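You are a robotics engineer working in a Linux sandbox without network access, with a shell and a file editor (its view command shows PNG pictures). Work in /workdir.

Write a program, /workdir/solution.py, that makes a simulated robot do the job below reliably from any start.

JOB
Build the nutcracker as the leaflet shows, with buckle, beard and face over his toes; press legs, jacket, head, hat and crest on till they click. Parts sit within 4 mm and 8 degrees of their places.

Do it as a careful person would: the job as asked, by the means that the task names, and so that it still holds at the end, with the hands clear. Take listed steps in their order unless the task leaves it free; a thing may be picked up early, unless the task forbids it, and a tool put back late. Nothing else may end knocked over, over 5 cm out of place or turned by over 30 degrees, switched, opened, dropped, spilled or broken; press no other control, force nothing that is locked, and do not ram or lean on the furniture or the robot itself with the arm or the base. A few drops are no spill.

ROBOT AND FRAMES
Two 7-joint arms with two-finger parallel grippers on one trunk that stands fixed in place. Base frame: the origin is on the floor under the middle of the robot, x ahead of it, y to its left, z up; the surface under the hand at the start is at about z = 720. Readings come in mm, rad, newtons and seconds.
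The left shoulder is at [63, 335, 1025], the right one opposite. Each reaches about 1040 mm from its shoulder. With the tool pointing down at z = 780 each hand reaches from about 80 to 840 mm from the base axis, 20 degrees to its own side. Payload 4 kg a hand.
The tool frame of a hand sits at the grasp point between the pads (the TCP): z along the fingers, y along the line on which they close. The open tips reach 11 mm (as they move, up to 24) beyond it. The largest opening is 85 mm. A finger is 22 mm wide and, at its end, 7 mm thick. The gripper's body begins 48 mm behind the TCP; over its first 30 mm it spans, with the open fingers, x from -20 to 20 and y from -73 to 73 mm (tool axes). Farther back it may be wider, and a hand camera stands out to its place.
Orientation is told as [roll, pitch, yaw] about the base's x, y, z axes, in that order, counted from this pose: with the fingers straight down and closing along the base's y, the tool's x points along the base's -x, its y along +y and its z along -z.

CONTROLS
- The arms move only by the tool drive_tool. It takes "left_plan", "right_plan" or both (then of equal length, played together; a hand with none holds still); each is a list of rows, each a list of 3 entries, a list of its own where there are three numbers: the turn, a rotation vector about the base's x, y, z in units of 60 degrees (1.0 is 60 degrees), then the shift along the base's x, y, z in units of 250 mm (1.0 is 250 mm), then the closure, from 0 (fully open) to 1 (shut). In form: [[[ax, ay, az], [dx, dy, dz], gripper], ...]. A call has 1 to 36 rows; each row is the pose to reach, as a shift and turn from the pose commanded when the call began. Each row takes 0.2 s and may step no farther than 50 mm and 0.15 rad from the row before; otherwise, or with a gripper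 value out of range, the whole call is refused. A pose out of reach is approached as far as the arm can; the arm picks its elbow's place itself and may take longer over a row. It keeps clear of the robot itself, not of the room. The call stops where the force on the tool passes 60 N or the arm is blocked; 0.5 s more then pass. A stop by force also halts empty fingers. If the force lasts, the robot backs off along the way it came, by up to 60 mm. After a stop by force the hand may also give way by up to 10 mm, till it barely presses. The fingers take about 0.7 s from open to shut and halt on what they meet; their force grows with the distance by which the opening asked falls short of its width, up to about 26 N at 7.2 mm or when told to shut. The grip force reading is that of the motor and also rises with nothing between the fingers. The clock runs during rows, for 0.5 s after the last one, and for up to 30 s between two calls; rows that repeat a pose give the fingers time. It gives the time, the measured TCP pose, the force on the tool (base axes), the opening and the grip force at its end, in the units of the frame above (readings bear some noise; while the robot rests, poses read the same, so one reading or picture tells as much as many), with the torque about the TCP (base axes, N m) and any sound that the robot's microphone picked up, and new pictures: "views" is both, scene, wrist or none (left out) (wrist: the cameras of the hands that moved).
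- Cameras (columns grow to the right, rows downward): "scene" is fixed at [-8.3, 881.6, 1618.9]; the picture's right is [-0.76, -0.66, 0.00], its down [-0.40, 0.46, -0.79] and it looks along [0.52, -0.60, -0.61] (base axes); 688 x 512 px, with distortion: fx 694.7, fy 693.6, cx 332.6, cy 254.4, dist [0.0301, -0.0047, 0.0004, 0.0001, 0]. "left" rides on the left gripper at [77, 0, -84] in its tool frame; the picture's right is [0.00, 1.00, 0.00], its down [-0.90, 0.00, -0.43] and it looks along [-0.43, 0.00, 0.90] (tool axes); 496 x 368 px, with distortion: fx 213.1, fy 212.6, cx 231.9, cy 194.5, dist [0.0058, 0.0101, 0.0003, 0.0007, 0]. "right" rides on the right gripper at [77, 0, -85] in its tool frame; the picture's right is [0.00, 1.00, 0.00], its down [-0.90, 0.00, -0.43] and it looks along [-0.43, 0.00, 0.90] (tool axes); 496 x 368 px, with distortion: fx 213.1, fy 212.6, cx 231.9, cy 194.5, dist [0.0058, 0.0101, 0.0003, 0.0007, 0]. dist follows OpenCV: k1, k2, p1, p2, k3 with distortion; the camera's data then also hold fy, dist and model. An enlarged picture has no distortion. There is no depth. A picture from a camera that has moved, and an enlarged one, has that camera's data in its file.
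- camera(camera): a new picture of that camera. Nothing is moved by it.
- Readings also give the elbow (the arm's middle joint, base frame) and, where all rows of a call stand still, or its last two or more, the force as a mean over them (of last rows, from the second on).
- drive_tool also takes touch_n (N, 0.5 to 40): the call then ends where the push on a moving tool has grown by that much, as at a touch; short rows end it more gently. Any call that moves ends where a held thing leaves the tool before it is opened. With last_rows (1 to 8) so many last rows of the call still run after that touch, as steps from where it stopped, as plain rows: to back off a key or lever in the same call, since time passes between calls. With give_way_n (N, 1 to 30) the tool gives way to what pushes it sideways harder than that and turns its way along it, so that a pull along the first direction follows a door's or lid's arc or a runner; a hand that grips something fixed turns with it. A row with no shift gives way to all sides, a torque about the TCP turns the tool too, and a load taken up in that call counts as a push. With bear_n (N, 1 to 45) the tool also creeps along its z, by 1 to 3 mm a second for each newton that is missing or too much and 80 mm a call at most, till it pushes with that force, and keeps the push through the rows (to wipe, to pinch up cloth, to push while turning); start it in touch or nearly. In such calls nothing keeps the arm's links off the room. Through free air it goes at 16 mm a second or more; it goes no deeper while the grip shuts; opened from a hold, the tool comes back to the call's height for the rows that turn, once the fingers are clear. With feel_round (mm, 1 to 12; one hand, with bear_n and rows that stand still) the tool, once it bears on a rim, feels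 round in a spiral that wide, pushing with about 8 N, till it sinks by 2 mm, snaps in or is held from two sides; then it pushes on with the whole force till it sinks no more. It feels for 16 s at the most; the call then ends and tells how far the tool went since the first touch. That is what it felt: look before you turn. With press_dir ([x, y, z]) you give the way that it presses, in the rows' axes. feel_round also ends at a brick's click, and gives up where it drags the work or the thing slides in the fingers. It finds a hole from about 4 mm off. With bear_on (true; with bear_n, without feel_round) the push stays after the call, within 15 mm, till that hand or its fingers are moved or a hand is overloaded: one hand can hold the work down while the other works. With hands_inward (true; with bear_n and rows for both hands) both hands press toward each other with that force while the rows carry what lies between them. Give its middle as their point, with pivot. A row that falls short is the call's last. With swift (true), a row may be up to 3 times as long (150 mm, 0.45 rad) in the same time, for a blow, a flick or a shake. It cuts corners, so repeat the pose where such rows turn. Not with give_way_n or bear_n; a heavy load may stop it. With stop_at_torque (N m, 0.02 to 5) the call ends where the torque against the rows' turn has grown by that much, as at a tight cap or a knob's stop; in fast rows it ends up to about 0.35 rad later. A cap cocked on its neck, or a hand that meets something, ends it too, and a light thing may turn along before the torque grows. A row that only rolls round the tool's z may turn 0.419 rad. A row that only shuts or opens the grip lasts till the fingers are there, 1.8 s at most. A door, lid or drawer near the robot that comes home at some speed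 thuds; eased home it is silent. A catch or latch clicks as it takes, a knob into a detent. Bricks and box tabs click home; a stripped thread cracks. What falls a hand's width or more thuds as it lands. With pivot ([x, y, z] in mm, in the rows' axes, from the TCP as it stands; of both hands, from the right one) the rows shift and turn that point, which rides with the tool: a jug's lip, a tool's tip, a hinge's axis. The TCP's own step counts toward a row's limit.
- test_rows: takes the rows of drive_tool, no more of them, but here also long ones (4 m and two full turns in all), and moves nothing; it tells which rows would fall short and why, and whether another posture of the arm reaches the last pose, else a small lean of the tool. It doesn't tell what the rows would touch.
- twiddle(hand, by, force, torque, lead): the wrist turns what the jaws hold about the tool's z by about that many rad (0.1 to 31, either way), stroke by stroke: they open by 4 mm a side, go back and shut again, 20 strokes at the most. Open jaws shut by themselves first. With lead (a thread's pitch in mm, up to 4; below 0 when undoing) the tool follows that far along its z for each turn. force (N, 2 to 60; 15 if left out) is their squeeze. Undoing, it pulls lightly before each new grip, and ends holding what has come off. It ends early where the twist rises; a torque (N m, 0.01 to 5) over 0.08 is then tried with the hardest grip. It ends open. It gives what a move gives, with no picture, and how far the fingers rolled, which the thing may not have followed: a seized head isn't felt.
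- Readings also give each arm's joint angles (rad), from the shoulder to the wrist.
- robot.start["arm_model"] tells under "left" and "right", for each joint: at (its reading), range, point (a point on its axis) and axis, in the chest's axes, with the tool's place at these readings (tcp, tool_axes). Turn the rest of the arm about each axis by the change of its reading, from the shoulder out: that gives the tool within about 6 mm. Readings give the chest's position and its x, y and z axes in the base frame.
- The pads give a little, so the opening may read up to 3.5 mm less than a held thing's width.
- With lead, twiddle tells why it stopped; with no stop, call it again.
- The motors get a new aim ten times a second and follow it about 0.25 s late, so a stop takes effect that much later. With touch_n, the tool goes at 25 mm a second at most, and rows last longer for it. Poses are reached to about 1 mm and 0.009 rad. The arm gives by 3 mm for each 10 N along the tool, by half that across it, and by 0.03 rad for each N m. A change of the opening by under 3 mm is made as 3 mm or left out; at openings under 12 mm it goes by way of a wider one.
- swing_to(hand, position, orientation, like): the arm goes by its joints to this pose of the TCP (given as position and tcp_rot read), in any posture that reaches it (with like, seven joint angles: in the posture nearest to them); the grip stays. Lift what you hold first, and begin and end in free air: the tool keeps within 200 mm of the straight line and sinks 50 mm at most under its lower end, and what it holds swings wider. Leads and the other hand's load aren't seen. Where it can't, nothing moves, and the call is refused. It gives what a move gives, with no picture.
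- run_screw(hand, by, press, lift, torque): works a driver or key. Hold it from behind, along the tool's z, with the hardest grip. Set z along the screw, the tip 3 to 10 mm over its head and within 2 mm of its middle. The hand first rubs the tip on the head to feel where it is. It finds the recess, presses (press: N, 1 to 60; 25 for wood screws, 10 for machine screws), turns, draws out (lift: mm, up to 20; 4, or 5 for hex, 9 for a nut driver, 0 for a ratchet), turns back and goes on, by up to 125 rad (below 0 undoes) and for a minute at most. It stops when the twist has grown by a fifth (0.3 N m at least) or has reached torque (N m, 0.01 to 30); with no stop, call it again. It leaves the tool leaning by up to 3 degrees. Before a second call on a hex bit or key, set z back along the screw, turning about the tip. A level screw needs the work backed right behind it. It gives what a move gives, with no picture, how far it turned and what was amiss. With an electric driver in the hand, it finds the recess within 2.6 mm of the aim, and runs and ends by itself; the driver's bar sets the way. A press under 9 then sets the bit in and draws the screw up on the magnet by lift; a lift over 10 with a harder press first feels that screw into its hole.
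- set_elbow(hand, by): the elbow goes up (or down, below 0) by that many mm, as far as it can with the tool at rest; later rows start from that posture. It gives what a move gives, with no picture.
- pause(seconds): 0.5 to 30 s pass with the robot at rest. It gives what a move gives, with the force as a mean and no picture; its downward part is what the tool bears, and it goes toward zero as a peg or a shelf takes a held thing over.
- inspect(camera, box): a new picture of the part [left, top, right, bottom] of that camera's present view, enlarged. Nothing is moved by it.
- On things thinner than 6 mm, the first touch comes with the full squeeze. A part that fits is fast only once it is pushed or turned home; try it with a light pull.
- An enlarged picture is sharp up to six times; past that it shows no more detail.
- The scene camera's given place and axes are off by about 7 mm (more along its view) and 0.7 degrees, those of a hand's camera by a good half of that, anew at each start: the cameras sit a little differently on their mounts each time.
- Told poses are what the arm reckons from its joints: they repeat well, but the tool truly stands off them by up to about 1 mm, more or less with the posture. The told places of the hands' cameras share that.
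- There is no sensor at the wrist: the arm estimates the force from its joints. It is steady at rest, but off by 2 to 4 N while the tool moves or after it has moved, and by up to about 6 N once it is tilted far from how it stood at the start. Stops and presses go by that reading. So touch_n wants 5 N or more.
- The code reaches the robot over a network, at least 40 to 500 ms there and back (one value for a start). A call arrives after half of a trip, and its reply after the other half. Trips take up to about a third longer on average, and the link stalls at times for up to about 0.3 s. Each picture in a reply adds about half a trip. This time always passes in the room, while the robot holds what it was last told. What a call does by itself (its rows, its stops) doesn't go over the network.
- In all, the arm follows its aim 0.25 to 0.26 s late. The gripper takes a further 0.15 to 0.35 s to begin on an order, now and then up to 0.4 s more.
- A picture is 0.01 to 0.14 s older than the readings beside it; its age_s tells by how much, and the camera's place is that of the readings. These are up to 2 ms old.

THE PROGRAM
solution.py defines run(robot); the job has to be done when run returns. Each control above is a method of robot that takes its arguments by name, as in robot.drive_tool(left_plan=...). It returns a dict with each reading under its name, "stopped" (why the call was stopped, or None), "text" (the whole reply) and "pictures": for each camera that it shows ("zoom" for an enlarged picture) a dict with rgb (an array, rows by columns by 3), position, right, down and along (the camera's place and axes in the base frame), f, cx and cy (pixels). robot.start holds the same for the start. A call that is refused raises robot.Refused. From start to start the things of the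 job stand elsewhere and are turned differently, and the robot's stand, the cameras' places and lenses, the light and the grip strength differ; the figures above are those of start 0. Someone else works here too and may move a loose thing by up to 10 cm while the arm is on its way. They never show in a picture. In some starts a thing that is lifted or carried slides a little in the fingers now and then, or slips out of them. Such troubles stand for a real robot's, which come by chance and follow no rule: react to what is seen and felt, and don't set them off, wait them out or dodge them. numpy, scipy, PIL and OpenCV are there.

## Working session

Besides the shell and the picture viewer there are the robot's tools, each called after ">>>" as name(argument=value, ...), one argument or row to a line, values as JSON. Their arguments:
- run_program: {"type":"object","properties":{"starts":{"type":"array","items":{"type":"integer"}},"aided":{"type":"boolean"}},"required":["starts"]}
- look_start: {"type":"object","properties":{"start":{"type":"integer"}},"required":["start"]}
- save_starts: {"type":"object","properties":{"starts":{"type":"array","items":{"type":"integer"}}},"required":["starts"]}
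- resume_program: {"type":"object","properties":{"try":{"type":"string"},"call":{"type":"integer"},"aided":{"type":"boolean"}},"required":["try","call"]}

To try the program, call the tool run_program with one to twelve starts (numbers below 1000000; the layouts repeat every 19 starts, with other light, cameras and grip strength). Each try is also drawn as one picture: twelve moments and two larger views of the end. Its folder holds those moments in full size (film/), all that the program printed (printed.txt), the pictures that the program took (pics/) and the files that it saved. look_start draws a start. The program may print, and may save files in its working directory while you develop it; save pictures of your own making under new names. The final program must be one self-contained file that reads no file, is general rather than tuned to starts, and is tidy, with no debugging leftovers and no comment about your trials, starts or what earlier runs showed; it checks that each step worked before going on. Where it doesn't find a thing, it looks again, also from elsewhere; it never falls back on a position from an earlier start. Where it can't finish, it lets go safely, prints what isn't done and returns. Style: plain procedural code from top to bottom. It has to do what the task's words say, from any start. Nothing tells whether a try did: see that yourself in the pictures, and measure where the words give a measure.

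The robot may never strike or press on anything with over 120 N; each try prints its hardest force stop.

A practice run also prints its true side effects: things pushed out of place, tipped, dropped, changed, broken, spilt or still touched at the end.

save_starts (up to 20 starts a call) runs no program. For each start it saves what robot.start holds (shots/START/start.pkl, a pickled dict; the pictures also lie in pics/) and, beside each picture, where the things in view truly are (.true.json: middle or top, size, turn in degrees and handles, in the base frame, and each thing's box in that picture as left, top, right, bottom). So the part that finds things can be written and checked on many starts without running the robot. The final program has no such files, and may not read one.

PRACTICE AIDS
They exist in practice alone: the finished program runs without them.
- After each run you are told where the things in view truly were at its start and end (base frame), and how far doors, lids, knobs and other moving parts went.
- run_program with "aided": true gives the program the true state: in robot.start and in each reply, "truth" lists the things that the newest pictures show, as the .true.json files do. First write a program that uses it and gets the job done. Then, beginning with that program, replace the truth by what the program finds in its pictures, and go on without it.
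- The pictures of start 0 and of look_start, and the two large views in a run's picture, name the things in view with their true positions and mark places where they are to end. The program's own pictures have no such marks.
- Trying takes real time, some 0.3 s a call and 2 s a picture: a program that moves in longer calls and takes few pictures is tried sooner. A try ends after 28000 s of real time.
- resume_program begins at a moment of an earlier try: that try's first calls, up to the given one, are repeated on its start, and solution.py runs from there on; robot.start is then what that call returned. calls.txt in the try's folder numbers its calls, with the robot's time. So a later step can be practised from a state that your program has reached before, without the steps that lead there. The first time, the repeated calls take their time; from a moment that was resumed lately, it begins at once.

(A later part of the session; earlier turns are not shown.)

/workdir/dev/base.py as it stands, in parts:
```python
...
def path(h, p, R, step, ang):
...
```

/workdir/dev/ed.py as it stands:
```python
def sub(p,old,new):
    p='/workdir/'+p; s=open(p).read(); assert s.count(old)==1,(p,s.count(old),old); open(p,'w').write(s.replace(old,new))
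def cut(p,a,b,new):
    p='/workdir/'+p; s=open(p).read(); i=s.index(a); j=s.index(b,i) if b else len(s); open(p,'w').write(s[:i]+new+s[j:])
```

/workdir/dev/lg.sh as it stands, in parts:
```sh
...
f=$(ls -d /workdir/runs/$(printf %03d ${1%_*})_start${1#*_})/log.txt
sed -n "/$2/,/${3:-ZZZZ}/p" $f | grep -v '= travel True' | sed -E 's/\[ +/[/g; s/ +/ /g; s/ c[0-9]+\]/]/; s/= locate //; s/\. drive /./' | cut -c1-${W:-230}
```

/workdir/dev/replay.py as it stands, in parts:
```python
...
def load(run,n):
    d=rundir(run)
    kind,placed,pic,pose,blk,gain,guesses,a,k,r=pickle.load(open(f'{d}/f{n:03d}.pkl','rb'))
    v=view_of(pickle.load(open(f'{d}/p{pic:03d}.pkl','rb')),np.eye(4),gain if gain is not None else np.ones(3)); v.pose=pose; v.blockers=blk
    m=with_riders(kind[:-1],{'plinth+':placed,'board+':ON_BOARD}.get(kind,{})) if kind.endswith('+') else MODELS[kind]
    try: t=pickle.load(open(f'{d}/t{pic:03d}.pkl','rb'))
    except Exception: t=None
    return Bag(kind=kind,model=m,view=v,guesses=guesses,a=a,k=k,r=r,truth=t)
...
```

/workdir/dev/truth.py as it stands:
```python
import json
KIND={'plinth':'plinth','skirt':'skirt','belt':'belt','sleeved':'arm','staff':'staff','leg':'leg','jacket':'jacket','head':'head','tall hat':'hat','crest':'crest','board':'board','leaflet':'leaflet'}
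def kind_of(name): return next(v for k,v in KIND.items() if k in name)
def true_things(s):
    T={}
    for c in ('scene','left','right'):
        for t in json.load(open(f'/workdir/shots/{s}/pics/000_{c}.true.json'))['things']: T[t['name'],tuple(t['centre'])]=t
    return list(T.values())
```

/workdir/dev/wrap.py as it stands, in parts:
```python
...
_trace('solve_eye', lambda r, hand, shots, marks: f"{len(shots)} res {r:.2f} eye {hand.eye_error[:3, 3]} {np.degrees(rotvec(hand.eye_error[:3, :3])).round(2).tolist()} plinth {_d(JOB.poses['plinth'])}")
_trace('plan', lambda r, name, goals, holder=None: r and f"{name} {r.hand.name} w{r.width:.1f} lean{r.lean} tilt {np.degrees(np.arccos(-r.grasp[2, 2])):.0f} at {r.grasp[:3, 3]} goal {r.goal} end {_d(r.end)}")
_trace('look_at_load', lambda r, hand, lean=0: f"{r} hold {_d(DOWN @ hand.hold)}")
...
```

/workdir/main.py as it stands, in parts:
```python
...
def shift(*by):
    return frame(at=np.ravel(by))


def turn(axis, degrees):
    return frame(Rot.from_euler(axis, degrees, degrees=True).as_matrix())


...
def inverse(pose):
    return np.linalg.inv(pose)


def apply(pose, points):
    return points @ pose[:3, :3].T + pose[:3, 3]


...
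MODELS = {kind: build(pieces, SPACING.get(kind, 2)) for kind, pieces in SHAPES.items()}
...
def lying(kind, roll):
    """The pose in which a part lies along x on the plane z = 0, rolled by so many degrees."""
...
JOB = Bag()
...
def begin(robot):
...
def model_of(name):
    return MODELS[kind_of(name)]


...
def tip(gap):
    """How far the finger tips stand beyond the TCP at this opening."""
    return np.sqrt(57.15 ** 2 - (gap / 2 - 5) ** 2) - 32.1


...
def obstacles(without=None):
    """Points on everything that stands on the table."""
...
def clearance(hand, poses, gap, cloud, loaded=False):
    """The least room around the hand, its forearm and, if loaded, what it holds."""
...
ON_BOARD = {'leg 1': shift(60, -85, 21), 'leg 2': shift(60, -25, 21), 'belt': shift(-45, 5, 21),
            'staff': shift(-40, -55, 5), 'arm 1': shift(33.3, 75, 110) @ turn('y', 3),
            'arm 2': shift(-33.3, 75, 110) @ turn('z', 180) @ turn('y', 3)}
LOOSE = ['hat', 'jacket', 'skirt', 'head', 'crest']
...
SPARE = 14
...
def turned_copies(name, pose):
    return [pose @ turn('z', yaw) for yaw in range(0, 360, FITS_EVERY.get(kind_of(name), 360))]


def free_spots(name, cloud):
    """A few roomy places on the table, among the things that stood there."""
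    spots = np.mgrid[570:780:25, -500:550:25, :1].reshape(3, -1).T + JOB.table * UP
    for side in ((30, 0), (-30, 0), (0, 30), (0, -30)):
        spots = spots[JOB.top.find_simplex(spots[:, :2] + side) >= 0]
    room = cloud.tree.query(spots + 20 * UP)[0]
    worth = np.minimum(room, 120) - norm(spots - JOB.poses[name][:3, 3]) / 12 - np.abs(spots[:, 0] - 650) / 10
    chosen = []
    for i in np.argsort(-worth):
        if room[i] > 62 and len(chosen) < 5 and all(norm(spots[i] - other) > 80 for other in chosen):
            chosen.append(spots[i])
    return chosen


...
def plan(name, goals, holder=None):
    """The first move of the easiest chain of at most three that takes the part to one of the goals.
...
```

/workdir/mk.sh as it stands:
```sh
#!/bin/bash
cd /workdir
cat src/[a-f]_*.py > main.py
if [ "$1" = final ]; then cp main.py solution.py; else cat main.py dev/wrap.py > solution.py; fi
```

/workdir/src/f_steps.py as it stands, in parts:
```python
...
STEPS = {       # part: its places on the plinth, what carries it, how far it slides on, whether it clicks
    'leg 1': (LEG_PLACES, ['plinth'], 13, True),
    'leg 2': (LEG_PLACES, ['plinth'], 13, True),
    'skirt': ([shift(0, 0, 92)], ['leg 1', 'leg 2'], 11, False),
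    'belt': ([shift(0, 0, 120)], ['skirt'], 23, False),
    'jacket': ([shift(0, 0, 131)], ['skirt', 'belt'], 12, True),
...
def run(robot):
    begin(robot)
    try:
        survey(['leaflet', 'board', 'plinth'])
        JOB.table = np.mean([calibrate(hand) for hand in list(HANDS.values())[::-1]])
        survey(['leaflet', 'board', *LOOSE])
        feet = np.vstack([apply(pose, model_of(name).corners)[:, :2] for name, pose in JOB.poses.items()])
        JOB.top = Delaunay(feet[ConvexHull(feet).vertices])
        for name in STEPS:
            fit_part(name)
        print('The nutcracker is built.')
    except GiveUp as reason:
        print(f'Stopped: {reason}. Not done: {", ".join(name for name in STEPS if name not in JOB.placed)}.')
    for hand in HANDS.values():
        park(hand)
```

```bash
cd /workdir; sed -i 's/np.arccos(-r.grasp\[2, 2\])/np.arccos(-r.grasp[2, 2].clip(-1, 1))/' dev/wrap.py; sed -i "s/| cut -c1/| sed -E 's\/ j \\\\[[^]]*\\\\]\/\/' | grep -v '[<>] look_at_part' | cut -c1/" dev/lg.sh; cat dev/lg.sh; W=170 dev/lg.sh 14_0 'fit_part leg 2'
```

```text
#!/bin/bash
# lg.sh run_start pattern_from pattern_to : compact log
f=$(ls -d /workdir/runs/$(printf %03d ${1%_*})_start${1#*_})/log.txt
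sed -n "/$2/,/${3:-ZZZZ}/p" $f | grep -v '= travel True' | sed -E 's/\[ +/[/g; s/ +/ /g; s/ c[0-9]+\]/]/; s/= locate //; s/\. drive /./' | sed -E 's/ j \[[^]]*\]//' | grep -v '[<>] look_at_part' | cut -c1-${W:-230}
[135 t172] > fit_part leg 2
[135 t172] = plan leg 2 left w25.1 lean0 tilt nan at [652.7 301.5 806.9] goal 0 end [654.9 125.1 743.2][0. 0. 150.4]
[135 t172] > take leg 2
[137 t172] .l 10 [644.4 234. 872.3] F [-1. 0.8 -0.2] gap 38.9 
[138 t176] .l 7 [652.5 301.2 871. ] F [-0.2 0. 1.2] gap 38.9 
[139 t179] f44 p55 leg q0.93 e0.93 c0.93 n3 [652.3 301.4 740.3][0. -0.1 -95.1] ERR [0.3 -0.5 -0.2] yaw -0 tilt 0/0
[140 t179] .l 16 {'touch_n': 10} [652.5 301.7 806.7] F [0.3 1.3 2.8] gap 38.9 
[141 t183] f45 p56 leg q0.90 e0.93 c0.86 n3 [652.3 301.3 740.1][-0. -0.2 -91.2] ERR [0.4 -0.6 -0.4] yaw -0 tilt 0/0
[142 t183] .l 1 [652.6 301.7 807.1] F [0.3 1.5 2.9] gap 24.1 
[143 t185] .l 6 [652.4 302.1 834.9] F [-1.8 1.7 -0.7] gap 24.1 
[144 t187] f46 p57 leg q0.82 e0.89 c0.72 n18 [652.5 301.8 767.3][-0.4 -0.1 -97. ] ERR [0.8 -0.2 -1.2] yaw -0 tilt 0/0
[144 t187] = look_at_load True hold [-0.2 -0.1 -67.2][-0.4 0.2 -150. ]
[144 t187] = plan leg 2 left w24.1 lean0 tilt 0 at [654.5 124.7 810.4] goal 14 end [654.9 125.1 743.2][0. 0. 0.4]
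[144 t187] > put_on left leg 2
[146 t187] .l 17 [593.5 159.4 890. ] F [-0.3 1.1 0.3] gap 24.1 
[147 t193] f47 p58 plinth+ q0.84 e0.82 c0.88 n3 [642.3 132.1 719.4][-0. 0.1 150.4] ERR [0.3 -0.9 -0.1] yaw -1 tilt 0/0
[147 t193] = measure_figure [654.8 125. 743.5][-0.2 -0.3 0.4]
[149 t193] .l 11 [654.5 123.8 831.2] F [1.7 0.7 0. ] gap 24.1 
[150 t197] f48 p59 leg q0.91 e0.95 c0.86 n18 [655.3 123.4 764. ][-0.2 -0.2 0.6] ERR [0.2 -0.4 -1.5] yaw -0 tilt 0/0
[150 t197] = look_at_load True hold [-0.7 0.3 -67.3][-0.5 0.1 -150. ]
[151 t197] .l 2 [654.3 126.5 827.2] F [0.5 0.5 0.5] gap 24.1 
[152 t199] .l 2 [654.2 124.7 828.5] F [0.6 1. 0.2] gap 24.1 
[153 t200] .l 9 {'touch_n': 8} [654.1 125.2 811. ] F [-0.6 2. 5.1] gap 24.1 
[154 t202] .l 8 {'bear_n': 22} [654.6 125. 809.1] F [-4.4 4.6 21.5] gap 24.1 ['heard: snap']
[155 t205] .l 1 [654.3 125.7 809.1] F [-0.3 1. 1.2] gap 38.3 
[156 t207] .l 6 [652.9 125. 860.5] F [-0.1 0.4 1.8] gap 38.3 
[156 t209] < put_on home
[156 t209] > sits_right left leg 2
[157 t209] f49 p60 leg q0.95 e0.95 c0.95 n1 [655.3 125. 743.7][-0.2 -0.1 0.2] ERR [1.2 -0.9 -0.8] yaw 0 tilt 0/0
[157 t209] < sits_right True
[157 t209] > fit_part skirt
[157 t209] = plan skirt left w50.6 lean0 tilt 0 at [624.8 -16.2 767.4] goal 0 end [642.3 132.1 811.4][0. 0. 150.4]
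[157 t209] > take skirt
[159 t209] .l 10 [624.1 -16.2 832.7] F [0.7 2.9 -1. ] gap 64.4 
[160 t215] f50 p61 skirt q0.97 e0.97 c0.98 n3 [624.9 -17.4 719.6][0.2 -0. 1.2] ERR [-0.1 -0.5 -0.9] yaw 0 tilt 0/0
[160 t215] f51 p61 skirt q0.97 e0.97 c0.98 n12 [624.9 -17.4 719.6][0.2 -0. 1.2] ERR [-0.1 -0.5 -0.9] yaw 0 tilt 0/0
[161 t215] .l 16 {'touch_n': 10} [625.2 -18. 766.8] F [0. 0.4 0.7] gap 64.4 
[162 t220] f52 p62 skirt q0.96 e0.96 c0.97 n3 [625.1 -16.9 719.1][0.3 -0. 1.2] ERR [0.1 -0. -1.4] yaw 0 tilt 0/0
[163 t220] .l 2 [625.5 -17.2 766.7] F [-0.2 0.1 0.2] gap 64.4 
[164 t221] .l 1 [625.1 -17.3 766.7] F [-0.4 -0.2 -0.5] gap 49.9 
[165 t223] .l 6 [624.6 -16.6 794.2] F [0.1 0.4 -1. ] gap 49.9 
[166 t225] f53 p63 skirt q0.93 e0.92 c0.95 n18 [625.2 -16.5 746.5][-0.1 0.3 1.2] ERR [0.3 -0.5 -1. ] yaw 0 tilt 0/0
[166 t225] = look_at_load True hold [-0.1 -0.4 -47.6][-0.2 0.4 -90.1]
[166 t225] = plan skirt left w49.9 lean0 tilt 0 at [643. 131.8 859.1] goal 0 end [642.3 132.1 811.4][0. 0. 150.4]
[166 t225] > put_on left skirt
[168 t225] .l 21 [608.4 70.6 877.5] F [-0.7 1.2 -0.9] gap 49.9 
[169 t231] f54 p64 plinth+ q0.93 e0.92 c0.95 n3 [642.6 131.8 719.4][0.1 0.1 150.4] ERR [0.6 -1.2 -0.1] yaw -1 tilt 0/0
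[169 t231] = measure_figure [642.5 132. 811.3][-0. 0.1 150.4]
[171 t231] .l 9 [643.6 131.6 877.2] F [-0.9 1.2 -0.2] gap 49.9 
[172 t235] f55 p65 skirt q0.94 e0.93 c0.96 n18 [643.7 130.5 829.3][0.3 0.6 150.7] ERR [0.6 -1.2 -1.2] yaw -0 tilt 1/1
[172 t235] = look_at_load True hold [0.5 0.7 -47.9][-0.1 0.6 -90. ]
[173 t235] .l 2 [642.7 132.9 873.4] F [-0.8 0.1 0.9] gap 49.9 
[174 t237] .l 8 {'touch_n': 8} [642.1 133. 859. ] F [-0.2 1. 1.4] gap 49.9 
[175 t239] .l 1 [642.1 133. 858.9] F [-0.1 1. 1. ] gap 64.7 
[176 t240] .l 6 [642.8 133.2 923.7] F [0.7 1.1 -0.8] gap 64.7 
[176 t242] < put_on home
[176 t242] > sits_right left skirt
[177 t242] f56 p66 skirt q0.96 e0.95 c0.98 n1 [642.4 132. 811.2][0.2 0.2 150.7] ERR [0.4 -0.8 -1.3] yaw -0 tilt 0/0
[177 t242] < sits_right True
[177 t242] > fit_part belt
[177 t242] = plan None
Stopped: no grip takes the belt to its place. Not done: belt, jacket, arm 1, arm 2, head, hat, crest, staff.
[177 t242] > park left
[179 t242] .l 9 [430. 600.8 999.7] F [-0.6 0.8 0.4] gap 64.7 
[179 t250] > park right
[181 t250] .r 3 [430.4 -600.1 1000.7] F [-1. -3. -0.6] gap 85.3 
```

```bash
cd /workdir && cat > dev/t_plan.py <<'E'
import pickle,numpy as np,sys,glob,time,re
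sys.path.insert(0,'/workdir'); sys.path.insert(0,'/workdir/dev')
import main as M
from main import *
from truth import true_things, kind_of as tk
np.set_printoptions(precision=0,suppress=True,linewidth=200)
def world(s):
    begin(Bag(start=pickle.load(open(f'/workdir/shots/{s}/start.pkl','rb'))))
    T={tk(t['name']):t for t in true_things(s)}
    for k in ['leaflet','board','plinth',*LOOSE]:
        if k not in T:
            print('   (no truth for',k,')'); t=dict(centre=[865,T['plinth']['centre'][1]-90,853],yaw=-90,tilt=0) if k=='leaflet' else None
            if t is None: continue
        else: t=T[k]
        if t['tilt']>45: R=turn('z',t['yaw']+(128.5 if k=='jacket' else 180))@lying(k,-175.6 if k=='jacket' else 0)
        else: R=turn('z',t['yaw'])
        c=apply(R,MODELS[k].middle)
        JOB.poses[k]=shift(t['centre'][0]-c[0],t['centre'][1]-c[1],720)@R
    JOB.poses.update({part: JOB.poses['board'] @ place for part, place in ON_BOARD.items()})
    M.JOB.top=M.table_top()
def sim(s,only=None):
    world(s); out=[]
    for name in STEPS:
        if name not in JOB.poses: continue
        places=[p for p in STEPS[name][0] if all(p is not t for t in JOB.placed.values())]
        options=[(p,c) for p in places for c in turned_copies(name,p)]
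        t0=time.time(); txt=[]; place=places[0]
        for _ in range(4 if only is None or kind_of(name) in only else 0):
            m=plan(name,[JOB.poses['plinth']@c for _,c in options])
            if m is None: txt.append('NONE'); break
            g=inverse(JOB.poses[name])@m.grasp; e=m.end@g; cloud=obstacles(name)
            room=[clearance(m.hand,p[None],min(m.width+SPARE,85),cloud)[0] for p in (m.grasp,e)]
            tips=apply(g,np.array([0,0,tip(m.width)]))
            txt.append(f"{m.hand.name[0]} w{m.width:.0f} z{tips[2]:.0f} t{np.degrees(np.arccos(-m.grasp[2,2].clip(-1,1))):.0f}>{np.degrees(np.arccos(-e[2,2].clip(-1,1))):.0f}{' L%d'%m.lean if m.lean else ''} r{room[0]:.0f}/{room[1]:.0f}"+('' if m.goal is not None else f' halt{m.end[:2,3]}'))
            JOB.poses[name]=m.end
            if m.goal is not None: place=options[m.goal][0]; break
        JOB.placed[name]=place; JOB.poses[name]=JOB.poses['plinth']@place
        if txt: out.append(f"{name}: "+' + '.join(txt)+(f' ({time.time()-t0:.0f}s)' if time.time()-t0>3 else ''))
    print(s,' | '.join(out),flush=True)
if __name__=='__main__':
    only=[a for a in sys.argv[1:] if not a.isdigit()] or None
    for s in [int(a) for a in sys.argv[1:] if a.isdigit()] or range(19): sim(s,only)
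E
python3 - <<'E'
import sys; sys.path.insert(0,'dev')
from ed import *
sub('src/f_steps.py','''        feet = np.vstack([apply(pose, model_of(name).corners)[:, :2] for name, pose in JOB.poses.items()])
        JOB.top = Delaunay(feet[ConvexHull(feet).vertices])
''','''        JOB.top = table_top()
''')
sub('src/e_plan.py','def free_spots(','''def table_top():
    """The part of the table that is known to be there: all that lies between the things on it."""
    feet = np.vstack([apply(pose, model_of(name).corners)[:, :2] for name, pose in JOB.poses.items()])
    return Delaunay(feet[ConvexHull(feet).vertices])


def free_spots(''')
E
./mk.sh; time python3 dev/t_plan.py 2>&1 | cut -c1-420
```

```text
0 leg 1: l w25 z42 t0>0 r14/30 | leg 2: l w25 z42 t0>0 r24/2 | skirt: l w50 z26 t0>0 r26/28 (3s) | belt: NONE (4s) | jacket: r w67 z49 t37>50 r13/24 halt[595.   0.] + l w56 z32 t0>0 r33/25 | arm 1: l w22 z-6 t3>0 r8/9 | arm 2: l w22 z-5 t9>12 r8/9 | head: r w51 z14 t12>12 r15/15 halt[595.   0.] + l w51 z14 t0>0 r17/19 | hat: l w56 z19 t25>25 r18/15 | crest: r w19 z16 t1>90 r5/5 | staff: l w9 z62 t50>50 r27/-4 (12s)
   (no truth for leaflet )
1 leg 1: l w25 z42 t0>0 r14/30 | leg 2: l w25 z42 t0>0 r24/2 | skirt: l w51 z26 t12>12 r27/17 (3s) | belt: NONE (4s) | jacket: NONE | arm 1: l w22 z-6 t3>0 r8/9 | arm 2: l w22 z-5 t9>12 r8/9 | head: r w51 z15 t25>25 r14/12 | hat: l w56 z12 t12>12 r14/14 | crest: r w19 z16 t2>90 r5/5 | staff: l w9 z64 t50>50 r28/12
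2 leg 1: l w25 z42 t12>12 r27/29 | leg 2: l w25 z42 t12>12 r22/1 | skirt: r w51 z26 t12>12 r27/17 (3s) | belt: NONE (3s) | jacket: r w67 z50 t24>63 r15/30 | arm 1: l w22 z-3 t22>25 r8/8 | arm 2: l w22 z-7 t15>12 r7/9 | head: r w53 z14 t12>12 r15/15 | hat: r w56 z12 t12>12 r14/13 | crest: r w19 z16 t2>90 r5/5 | staff: r w9 z68 t76>76 r19/-16 (22s)
   (no truth for leaflet )
3 leg 1: l w25 z42 t0>0 r14/30 | leg 2: l w25 z42 t0>0 r24/2 | skirt: r w50 z26 t12>12 r15/24 (3s) | belt: NONE | jacket: r w56 z32 t12>12 r34/24 | arm 1: l w23 z-11 t9>8 L-8 r6/5 | arm 2: l w23 z-11 t12>14 L-8 r5/5 | head: r w54 z14 t12>12 r16/15 | hat: r w56 z19 t25>25 r18/15 | crest: r w19 z16 t1>90 r5/5 | staff: r w9 z64 t50>50 r29/7
4 leg 1: l w25 z42 t0>0 r14/30 | leg 2: l w25 z42 t0>0 r24/2 | skirt: l w51 z26 t12>12 r18/24 (3s) | belt: NONE | jacket: l w60 z67 t5>90 r21/10 | arm 1: l w22 z-5 t9>12 r8/9 | arm 2: l w22 z-5 t9>12 r8/9 | head: r w51 z17 t38>38 r13/13 | hat: l w56 z19 t25>25 r18/15 | crest: NONE | staff: r w9 z65 t63>63 r16/6 (7s)
   (no truth for leaflet )
5 leg 1: l w25 z42 t0>0 r14/30 | leg 2: l w25 z42 t0>0 r24/2 | skirt: l w52 z27 t25>25 r26/16 (3s) | belt: NONE (3s) | jacket: r w67 z50 t24>63 r15/16 halt[670.   0.] + l w56 z32 t12>12 r31/24 (4s) | arm 1: l w22 z-5 t9>12 r8/9 | arm 2: l w22 z-5 t9>12 r8/9 | head: l w53 z14 t0>0 r17/19 | hat: r w56 z20 t38>38 r16/12 | crest: r w19 z16 t1>90 r5/5 | staff: r w9 z64 t50>50 r14/-21
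   (no truth for leaflet )
6 leg 1: l w25 z42 t0>0 r14/30 | leg 2: l w25 z42 t0>0 r15/-2 | skirt: l w51 z26 t12>12 r23/17 (3s) | belt: NONE (3s) | jacket: r w67 z50 t24>63 r8/36 halt[595. -75.] + l w56 z32 t12>12 r34/24 (3s) | arm 1: l w22 z-6 t3>0 r8/9 | arm 2: l w22 z-3 t22>25 r7/8 | head: r w54 z15 t25>25 r14/12 | hat: r w56 z31 t63>63 r7/18 | crest: r w19 z16 t1>90 r5/5 | staff: l w9 z63 t76>76 r31/-16 (15s)
   (no truth for leaflet )
7 leg 1: l w25 z42 t0>0 r14/30 | leg 2: l w25 z42 t0>0 r15/-2 | skirt: r w52 z27 t25>25 r26/16 (3s) | belt: NONE (5s) | jacket: r w67 z49 t37>50 r13/21 halt[695.   0.] + l w56 z32 t12>12 r18/24 | arm 1: l w22 z-6 t3>0 r8/9 | arm 2: l w22 z-3 t22>25 r7/9 | head: r w53 z15 t25>25 r14/12 | hat: r w56 z19 t25>25 r18/15 | crest: r w19 z15 t12>76 r3/4 | staff: l w9 z64 t50>50 r28/12 (3s)
   (no truth for leaflet )
8 leg 1: l w25 z42 t0>0 r14/30 | leg 2: l w25 z42 t0>0 r24/2 | skirt: r w57 z14 t38>38 r10/16 (4s) | belt: NONE (4s) | jacket: r w67 z50 t24>63 r15/17 halt[695.  25.] + l w56 z32 t12>12 r14/24 (4s) | arm 1: l w22 z-6 t3>0 r8/9 | arm 2: l w22 z-5 t9>12 r8/9 | head: r w51 z15 t25>25 r14/12 | hat: l w56 z12 t12>12 r14/14 | crest: r w19 z16 t1>90 r5/5 | staff: l w9 z64 t50>50 r28/12
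   (no truth for leaflet )
9 leg 1: l w25 z42 t0>0 r14/30 | leg 2: l w25 z42 t0>0 r19/5 | skirt: r w52 z27 t25>25 r16/16 (3s) | belt: NONE (3s) | jacket: r w67 z49 t37>50 r13/14 halt[645. -50.] + l w56 z32 t12>12 r21/24 (3s) | arm 1: l w22 z-6 t3>0 r8/9 | arm 2: l w22 z-3 t22>25 r7/9 | head: l w54 z14 t12>12 r16/15 | hat: l w56 z19 t25>25 r18/15 | crest: r w19 z16 t1>90 r5/5 | staff: l w9 z64 t50>50 r28/11
   (no truth for leaflet )
10 leg 1: l w25 z42 t0>0 r14/30 | leg 2: l w25 z42 t0>0 r19/5 | skirt: l w51 z26 t12>12 r27/17 (3s) | belt: NONE (3s) | jacket: NONE (3s) | arm 1: l w22 z-6 t3>0 r8/9 | arm 2: l w22 z-3 t22>25 r7/9 | head: r w51 z15 t25>25 r14/12 | hat: l w56 z12 t12>12 r14/13 | crest: NONE | staff: l w9 z62 t50>50 r27/10 (6s)
   (no truth for leaflet )
11 leg 1: l w25 z42 t0>0 r14/30 | leg 2: l w25 z42 t0>0 r24/2 | skirt: l w50 z26 t12>12 r23/24 (3s) | belt: NONE (5s) | jacket: r w67 z50 t24>63 r15/30 | arm 1: l w22 z-5 t9>12 r8/9 | arm 2: l w22 z-5 t9>12 r8/9 | head: r w51 z17 t38>38 r13/14 | hat: r w56 z20 t38>38 r16/13 | crest: r w19 z15 t12>76 r3/4 | staff: l w9 z64 t50>50 r28/12
   (no truth for leaflet )
12 leg 1: l w25 z42 t12>12 r27/25 | leg 2: l w25 z42 t0>0 r21/-3 | skirt: l w51 z26 t12>12 r27/17 (3s) | belt: NONE (4s) | jacket: r w67 z55 t5>90 r12/23 | arm 1: l w22 z-3 t22>25 r8/9 | arm 2: l w22 z-6 t3>0 r8/9 | head: r w54 z14 t12>12 r16/17 | hat: NONE | crest: NONE | staff: l w9 z64 t50>50 r28/7
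13 leg 1: l w25 z42 t0>0 r14/30 | leg 2: l w25 z42 t0>0 r21/-3 | skirt: r w51 z26 t12>12 r27/24 (3s) | belt: NONE | jacket: r w67 z53 t12>76 r14/20 halt[ 670. -100.] + r w56 z33 t25>25 r32/23 | arm 1: l w22 z-3 t22>25 r8/9 | arm 2: l w22 z-17 t3>0 r7/5 | head: r w51 z15 t25>25 r14/12 | hat: l w56 z19 t25>25 r18/15 | crest: r w19 z16 t1>90 r2/5 | staff: l w9 z64 t50>50 r28/7
   (no truth for leaflet )
14 leg 1: l w25 z42 t0>0 r14/30 | leg 2: l w25 z42 t0>0 r24/2 | skirt: r w50 z26 t12>12 r27/24 (3s) | belt: NONE (4s) | jacket: r w67 z53 t12>76 r17/31 | arm 1: l w22 z-7 t15>12 r7/9 | arm 2: l w22 z-3 t22>25 r7/8 | head: r w51 z15 t25>25 r14/12 | hat: r w56 z22 t50>50 r9/12 | crest: r w19 z15 t12>76 r3/4 | staff: l w9 z64 t50>50 r28/11
   (no truth for leaflet )
15 leg 1: l w25 z42 t0>0 r14/30 | leg 2: l w25 z42 t0>0 r15/-2 | skirt: r w51 z26 t12>12 r27/24 (3s) | belt: NONE (3s) | jacket: r w67 z49 t37>50 r13/30 | arm 1: l w25 z-11 t16>16 L16 r5/6 | arm 2: l w25 z-11 t18>20 L-16 r4/6 | head: r w53 z14 t12>12 r15/15 | hat: r w56 z12 t12>12 r14/13 | crest: r w19 z16 t1>90 r5/5 | staff: l w9 z64 t50>50 r28/8
   (no truth for leaflet )
16 leg 1: l w25 z42 t0>0 r14/30 | leg 2: l w25 z42 t0>0 r15/-2 | skirt: l w51 z26 t12>12 r20/17 (3s) | belt: NONE (4s) | jacket: r w67 z50 t24>63 r15/18 halt[620.  75.] + l w56 z32 t12>12 r30/26 (3s) | arm 1: l w22 z-8 t28>25 r7/7 | arm 2: l w22 z-3 t22>25 r7/9 | head: l w51 z14 t12>12 r15/14 | hat: r w56 z20 t38>38 r16/13 | crest: l w19 z16 t1>90 r5/5 | staff: l w9 z64 t50>50 r28/0
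   (no truth for leaflet )
17 leg 1: l w25 z42 t0>0 r14/30 | leg 2: l w25 z42 t0>0 r19/5 | skirt: l w50 z26 t12>12 r27/24 (3s) | belt: NONE (4s) | jacket: l w56 z33 t25>25 r32/24 | arm 1: l w22 z-6 t3>0 r8/9 | arm 2: l w22 z-5 t9>12 r8/9 | head: r w51 z15 t25>25 r14/12 | hat: r w56 z19 t25>25 r13/15 | crest: r w19 z23 t21>21 r4/4 halt[588. -37.] + l w19 z16 t1>90 r5/5 (10s) | staff: l w9 z64 t50>50 r28/12
   (no truth for leaflet )
   (no truth for board )
Traceback (most recent call last):
  File "/workdir/dev/t_plan.py", line 42, in <module>
    for s in [int(a) for a in sys.argv[1:] if a.isdigit()] or range(19): sim(s,only)
                                                                         ~~~^^^^^^^^
  File "/workdir/dev/t_plan.py", line 22, in sim
    world(s); out=[]
    ~~~~~^^^
  File "/workdir/dev/t_plan.py", line 19, in world
    JOB.poses.update({part: JOB.poses['board'] @ place for part, place in ON_BOARD.items()})
                            ~~~~~~~~~^^^^^^^^^
KeyError: 'board'
real	6m10.384s
user	6m9.625s
sys	0m0.360s
```

```bash
cd /workdir; wc -l src/*.py dev/*.py; cat src/a_shapes.py
```

```text
   195 src/a_shapes.py
   227 src/b_vision.py
   323 src/c_arm.py
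   311 src/d_look.py
   170 src/e_plan.py
   238 src/f_steps.py
   102 dev/base.py
   108 dev/dims.py
     4 dev/ed.py
    12 dev/fit1.py
    39 dev/fit2.py
   107 dev/geo.py
     7 dev/lay.py
    18 dev/pk.py
    21 dev/replay.py
    14 dev/sheet.py
    21 dev/t.py
    22 dev/t_leads.py
    42 dev/t_plan.py
     8 dev/truth.py
    94 dev/wrap.py
  2083 total
"""Builds the nutcracker: finds each part with the hand cameras, plans a grip for it and presses it on.

Lengths are in mm. A pose is a 4x4 matrix. A part's z is its upright axis and its front is -y.
"""
from types import SimpleNamespace as Bag

import cv2
import numpy as np
from scipy.ndimage import maximum_filter
from scipy.optimize import least_squares
from scipy.spatial import ConvexHull, Delaunay, cKDTree
from scipy.spatial.transform import Rotation as Rot

UP = np.array([0.0, 0.0, 1.0])
COLOURS = ['red', 'gold', 'wood', 'skin', 'blue', 'green', 'white', 'black']


# ---------------------------------------------------------------- poses

def norm(v):
    return np.linalg.norm(v, axis=-1)


def unit(v):
    return v / np.maximum(norm(v), 1e-9)[..., None]


def ramp(value, low, high):
    return np.clip((value - low) / (high - low), 0, 1)


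def frame(rot=np.eye(3), at=(0, 0, 0)):
    pose = np.eye(4)
    pose[:3, :3], pose[:3, 3] = rot, at
    return pose


def shift(*by):
    return frame(at=np.ravel(by))


def turn(axis, degrees):
    return frame(Rot.from_euler(axis, degrees, degrees=True).as_matrix())


def levelled(pose):
    return shift(pose[:3, 3]) @ turn('z', np.degrees(np.arctan2(pose[1, 0], pose[0, 0])))


def spin(vector):
    return Rot.from_rotvec(vector).as_matrix()


def rotvec(rot):
    return Rot.from_matrix(rot).as_rotvec()


def inverse(pose):
    return np.linalg.inv(pose)


def apply(pose, points):
    return points @ pose[:3, :3].T + pose[:3, 3]


def apart(a, b):
    """Distance and angle (degrees) between two poses."""
    return norm(a[:3, 3] - b[:3, 3]), np.degrees(norm(rotvec(a[:3, :3] @ b[:3, :3].T)))


# ---------------------------------------------------------------- shapes of the things

def turned(colour, *profile, at=(0, 0), sides=24, arc=None, oval=1.0):
    """A round piece, from rows of (radius, height)."""
    a = np.radians(np.linspace(*arc, sides) if arc else np.arange(sides) * 360 / sides)
    return colour, np.array([np.c_[at[0] + r * np.cos(a), at[1] + oval * r * np.sin(a), np.full(sides, z)]
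                             for r, z in profile])


def squared(colour, *profile, at=(0, 0)):
    """A four-sided piece, from rows of (half width, half depth, height[, shift along y])."""
    return colour, np.array([[(at[0] + i * x, at[1] + sum(off) + j * y, z)
                              for i, j in ((1, -1), (1, 1), (-1, 1), (-1, -1))] for x, y, z, *off in profile], float)


def pair(make, x):
    return [make(x), make(-x)]


SHAPES = {
    'leaflet': [squared('white', (210, 1.5, 0, 1.5), (210, 1.5, 265, 154.5)),
                squared('white', (210, 94, 0, 99), (210, 94, 3, 99))],
    'board': [squared('wood', (85, 115, 0), (85, 115, 20.5)),
              squared('wood', (28, 11.2, 20.5), (28, 11.2, 109.5), at=(0, 75))],
    'plinth': [squared('green', (65, 47, 0), (65, 47, 23), (64, 46, 24)),
               turned('hole', (5.5, 24), at=(-47, -28), sides=12),
               *pair(lambda x: turned('wood', (4, 24), (4, 35.8), (2.8, 37), at=(x, 0), sides=12), 14.5),
               *pair(lambda x: turned('black', (9.5, 24), (8.7, 28.6), (6.7, 32.7), (3.6, 35.2), (0.5, 36.2),
                                      at=(x, -24), sides=16, oval=1.16), 14.5)],
    'leg': [turned('black', (11.8, 0), (11.8, 6), (10.7, 13), (12.1, 36.6)),
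            turned('gold', (13, 36.6), (13, 41), (11.6, 42)), turned('white', (11.6, 42), (12.6, 68)),
            turned('wood', (4, 68), (4, 77.5), (2.6, 79), sides=12), turned('hole', (5.3, 0), sides=12)],
    'skirt': [turned('gold', (29, 0), (29, 4.9), sides=32), turned('red', (29, 4.9), (28.6, 11), (25.1, 28), sides=32),
              squared('wood', (9, 9, 28), (9, 9, 49.5), (7.5, 7.5, 51))],
    'belt': [turned('black', (25.2, 0), (26, 0.8), (26, 10.2), (25.2, 11), sides=32),
             squared('hole', (9.3, 9.3, 11)), squared('hole', (10.3, 10.3, 0)),
             squared('gold', (7.9, 1.4, 0.5), (7.9, 1.4, 10.5), at=(0, -26.8))],
    'jacket': [turned('red', (24, 0), (25, 1), (28, 57), (27, 58), sides=32), turned('gold', (12.5, 58), (12.5, 66)),
               squared('wood', (7, 7, 66), (7, 7, 75.5), (5.5, 5.5, 77)), squared('hole', (10.4, 10.4, 0)),
               *pair(lambda x: squared('hole', (5.3, 6.3, 58), at=(x, 0)), 19.5),
               squared('red', (5, 3.6, 3, 38.5), (5, 3.6, 52, 29.4)),
               squared('white', (1, 3.3, 28.4, -26.8), (11, 3.3, 43.8, -28.8), (11, 3.3, 63.9, -28.8))],
    'arm': [squared('gold', (18.9, 10.8, 0), (18.9, 10.8, 5), (17.9, 9.8, 6.2)),
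            squared('wood', (3, 4, -12.5), (4, 5, -11.5), (4, 5, 0), at=(-13.3, 0)),
            turned('gold', (10.6, -7.4), (10.6, 0), at=(7.7, 0), sides=20),
            turned('red', (8.4, -58), (10.4, -7.4), at=(7.7, 0), sides=20),
            turned('gold', (9.1, -64), (9.1, -58), at=(7.7, 0), sides=20),
            turned('white', (3.5, -76), (7.6, -71), (6.5, -64), at=(7.7, 0), sides=12)],
    'head': [turned('white', (27.2, 2), (27.2, 21), (24.2, 40.7), sides=20, arc=(-15, 195)),
             turned('skin', (22.6, 0), (23.6, 1), (24, 41), (23, 42), sides=32),
             squared('skin', (3.6, 5.5, 18, -25.5), (1.5, 2, 31, -22)),
             turned('wood', (6, 42), (6, 51.5), (4.5, 53), sides=16), squared('hole', (8.3, 8.3, 0))],
    'hat': [turned('gold', (26, 0), (26, 7.6), sides=32), turned('blue', (26, 7.6), (25, 8.9), (27.4, 34.7), sides=32),
            turned('gold', (27.4, 34.7), (28.1, 38.9), sides=32), turned('blue', (28.1, 38.9), (27, 40), sides=32),
            turned('wood', (3.5, 40), (3.5, 47.8), (2.3, 49), sides=12), turned('hole', (7.2, 0), sides=16)],
    'crest': [turned('gold', (9, 0), (9, 9.4), (6.35, 12.3), (9, 15.7), (9.5, 20.4), (6.9, 25.2), (1.7, 28.3), sides=20),
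              turned('hole', (4.9, 0), sides=12)],
    'staff': [turned('white', (4.4, 0), (4.4, 137), sides=16),
              turned('gold', (6.9, 137), (6.9, 150), (4.1, 152), (9, 157.5), (9, 164), (3, 171), sides=16)],
}


def build(pieces, spacing):
    """Turns pieces into convex solids (for sight lines), points on their edges and coloured points on their skin."""
    solids, edges, skin = [], [], []
    for colour, rings in pieces:
        count, sides = rings.shape[:2]
        after = np.roll(rings, -1, 1)
        if colour == 'hole':
            out = UP if rings[0, 0, 2] > 0 else -UP
            edges += [(a, b, out, out, True) for a, b in zip(rings[0], after[0])]
            continue
        faces = unit(np.cross(after[1:] - rings[:-1], rings[1:] - after[:-1]))
        around = np.concatenate([np.tile(-UP, (1, sides, 1)), faces, np.tile(UP, (1, sides, 1))])
        for i, j in np.ndindex(count, sides):
            edges.append((rings[i, j], after[i, j], around[i, j], around[i + 1, j], around[i, j] @ around[i + 1, j] < 0.85))
        for i, j in np.ndindex(count - 1, sides):
            edges.append((rings[i, j], rings[i + 1, j], faces[i, j - 1], faces[i, j], sides == 4))
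        for i in range(count - 1):
            normals = np.vstack([faces[i], -UP, UP])
            solids.append(np.c_[normals, np.sum(normals * np.vstack([rings[i], rings[i, 0], rings[i + 1, 0]]), 1)])
        middles = np.repeat(rings[[0, -1]].mean(1, keepdims=True), sides, 1)
        low = np.concatenate([middles[:1], rings])
        high = np.concatenate([rings, middles[1:]])
        corners = np.array([low, np.roll(low, -1, 1), np.roll(high, -1, 1), high]).reshape(4, -1, 3)
        for a, b, c in (corners[[0, 1, 2]], corners[[0, 2, 3]]):
            area = norm(np.cross(b - a, c - a)) / 2
            skin.append(np.c_[a, b, c, around.reshape(-1, 3), area, np.full(len(a), COLOURS.index(colour))])
    rows = []
    for a, b, left, right, sharp in edges:
        steps = int(norm(b - a) / spacing * 1.5 + 0.75)
        rows += [np.r_[a + (b - a) * (i + 0.5) / steps, unit(b - a), left, right, sharp] for i in range(steps)]
    rows, skin = np.array(rows), np.vstack(skin)
    area = np.cumsum(skin[:, 12])
    marks = np.arange(0.5, area[-1] / spacing ** 2)
    skin = skin[np.searchsorted(area, marks * spacing ** 2)]
    u, v = np.sqrt(marks * 0.7548777 % 1)[:, None], (marks * 0.5698403 % 1)[:, None]
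    points = (1 - u) * skin[:, :3] + u * (1 - v) * skin[:, 3:6] + u * v * skin[:, 6:9]
    outer = ~inside(solids, points + 0.3 * skin[:, 9:12])
    corners = np.vstack([rings.reshape(-1, 3) for _, rings in pieces])
    return Bag(solids=solids, edge=rows[:, :3], along=rows[:, 3:6], left=rows[:, 6:9], right=rows[:, 9:12],
               sharp=rows[:, 12] > 0, skin=points[outer], normal=skin[outer, 9:12], colour=skin[outer, 13].astype(int),
               corners=corners, middle=(corners.min(0) + corners.max(0)) / 2,
               radius=norm(corners.max(0) - corners.min(0)) / 2)


def inside(solids, points):
    return np.any([(points @ planes[:, :3].T < planes[:, 3]).all(1) for planes in solids], 0)


def hidden(solids, points, eye):
    """Which of the points have one of the solids between them and the eye."""
    rays = unit(eye - points)
    start = points + 0.4 * rays
    out = np.zeros(len(points), bool)
    for planes in solids:
        rate = rays @ planes[:, :3].T
        meet = (planes[:, 3] - 0.03 - start @ planes[:, :3].T) / np.where(np.abs(rate) < 1e-9, 1e-9, rate)
        enter = np.where(rate < 0, meet, 0).max(1).clip(0)
        out |= enter < np.minimum(np.where(rate >= 0, meet, 1e4).min(1), norm(eye - points))
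    return out


SPACING = {'leaflet': 12, 'board': 5, 'plinth': 3, 'crest': 1.3}
MODELS = {kind: build(pieces, SPACING.get(kind, 2)) for kind, pieces in SHAPES.items()}
```

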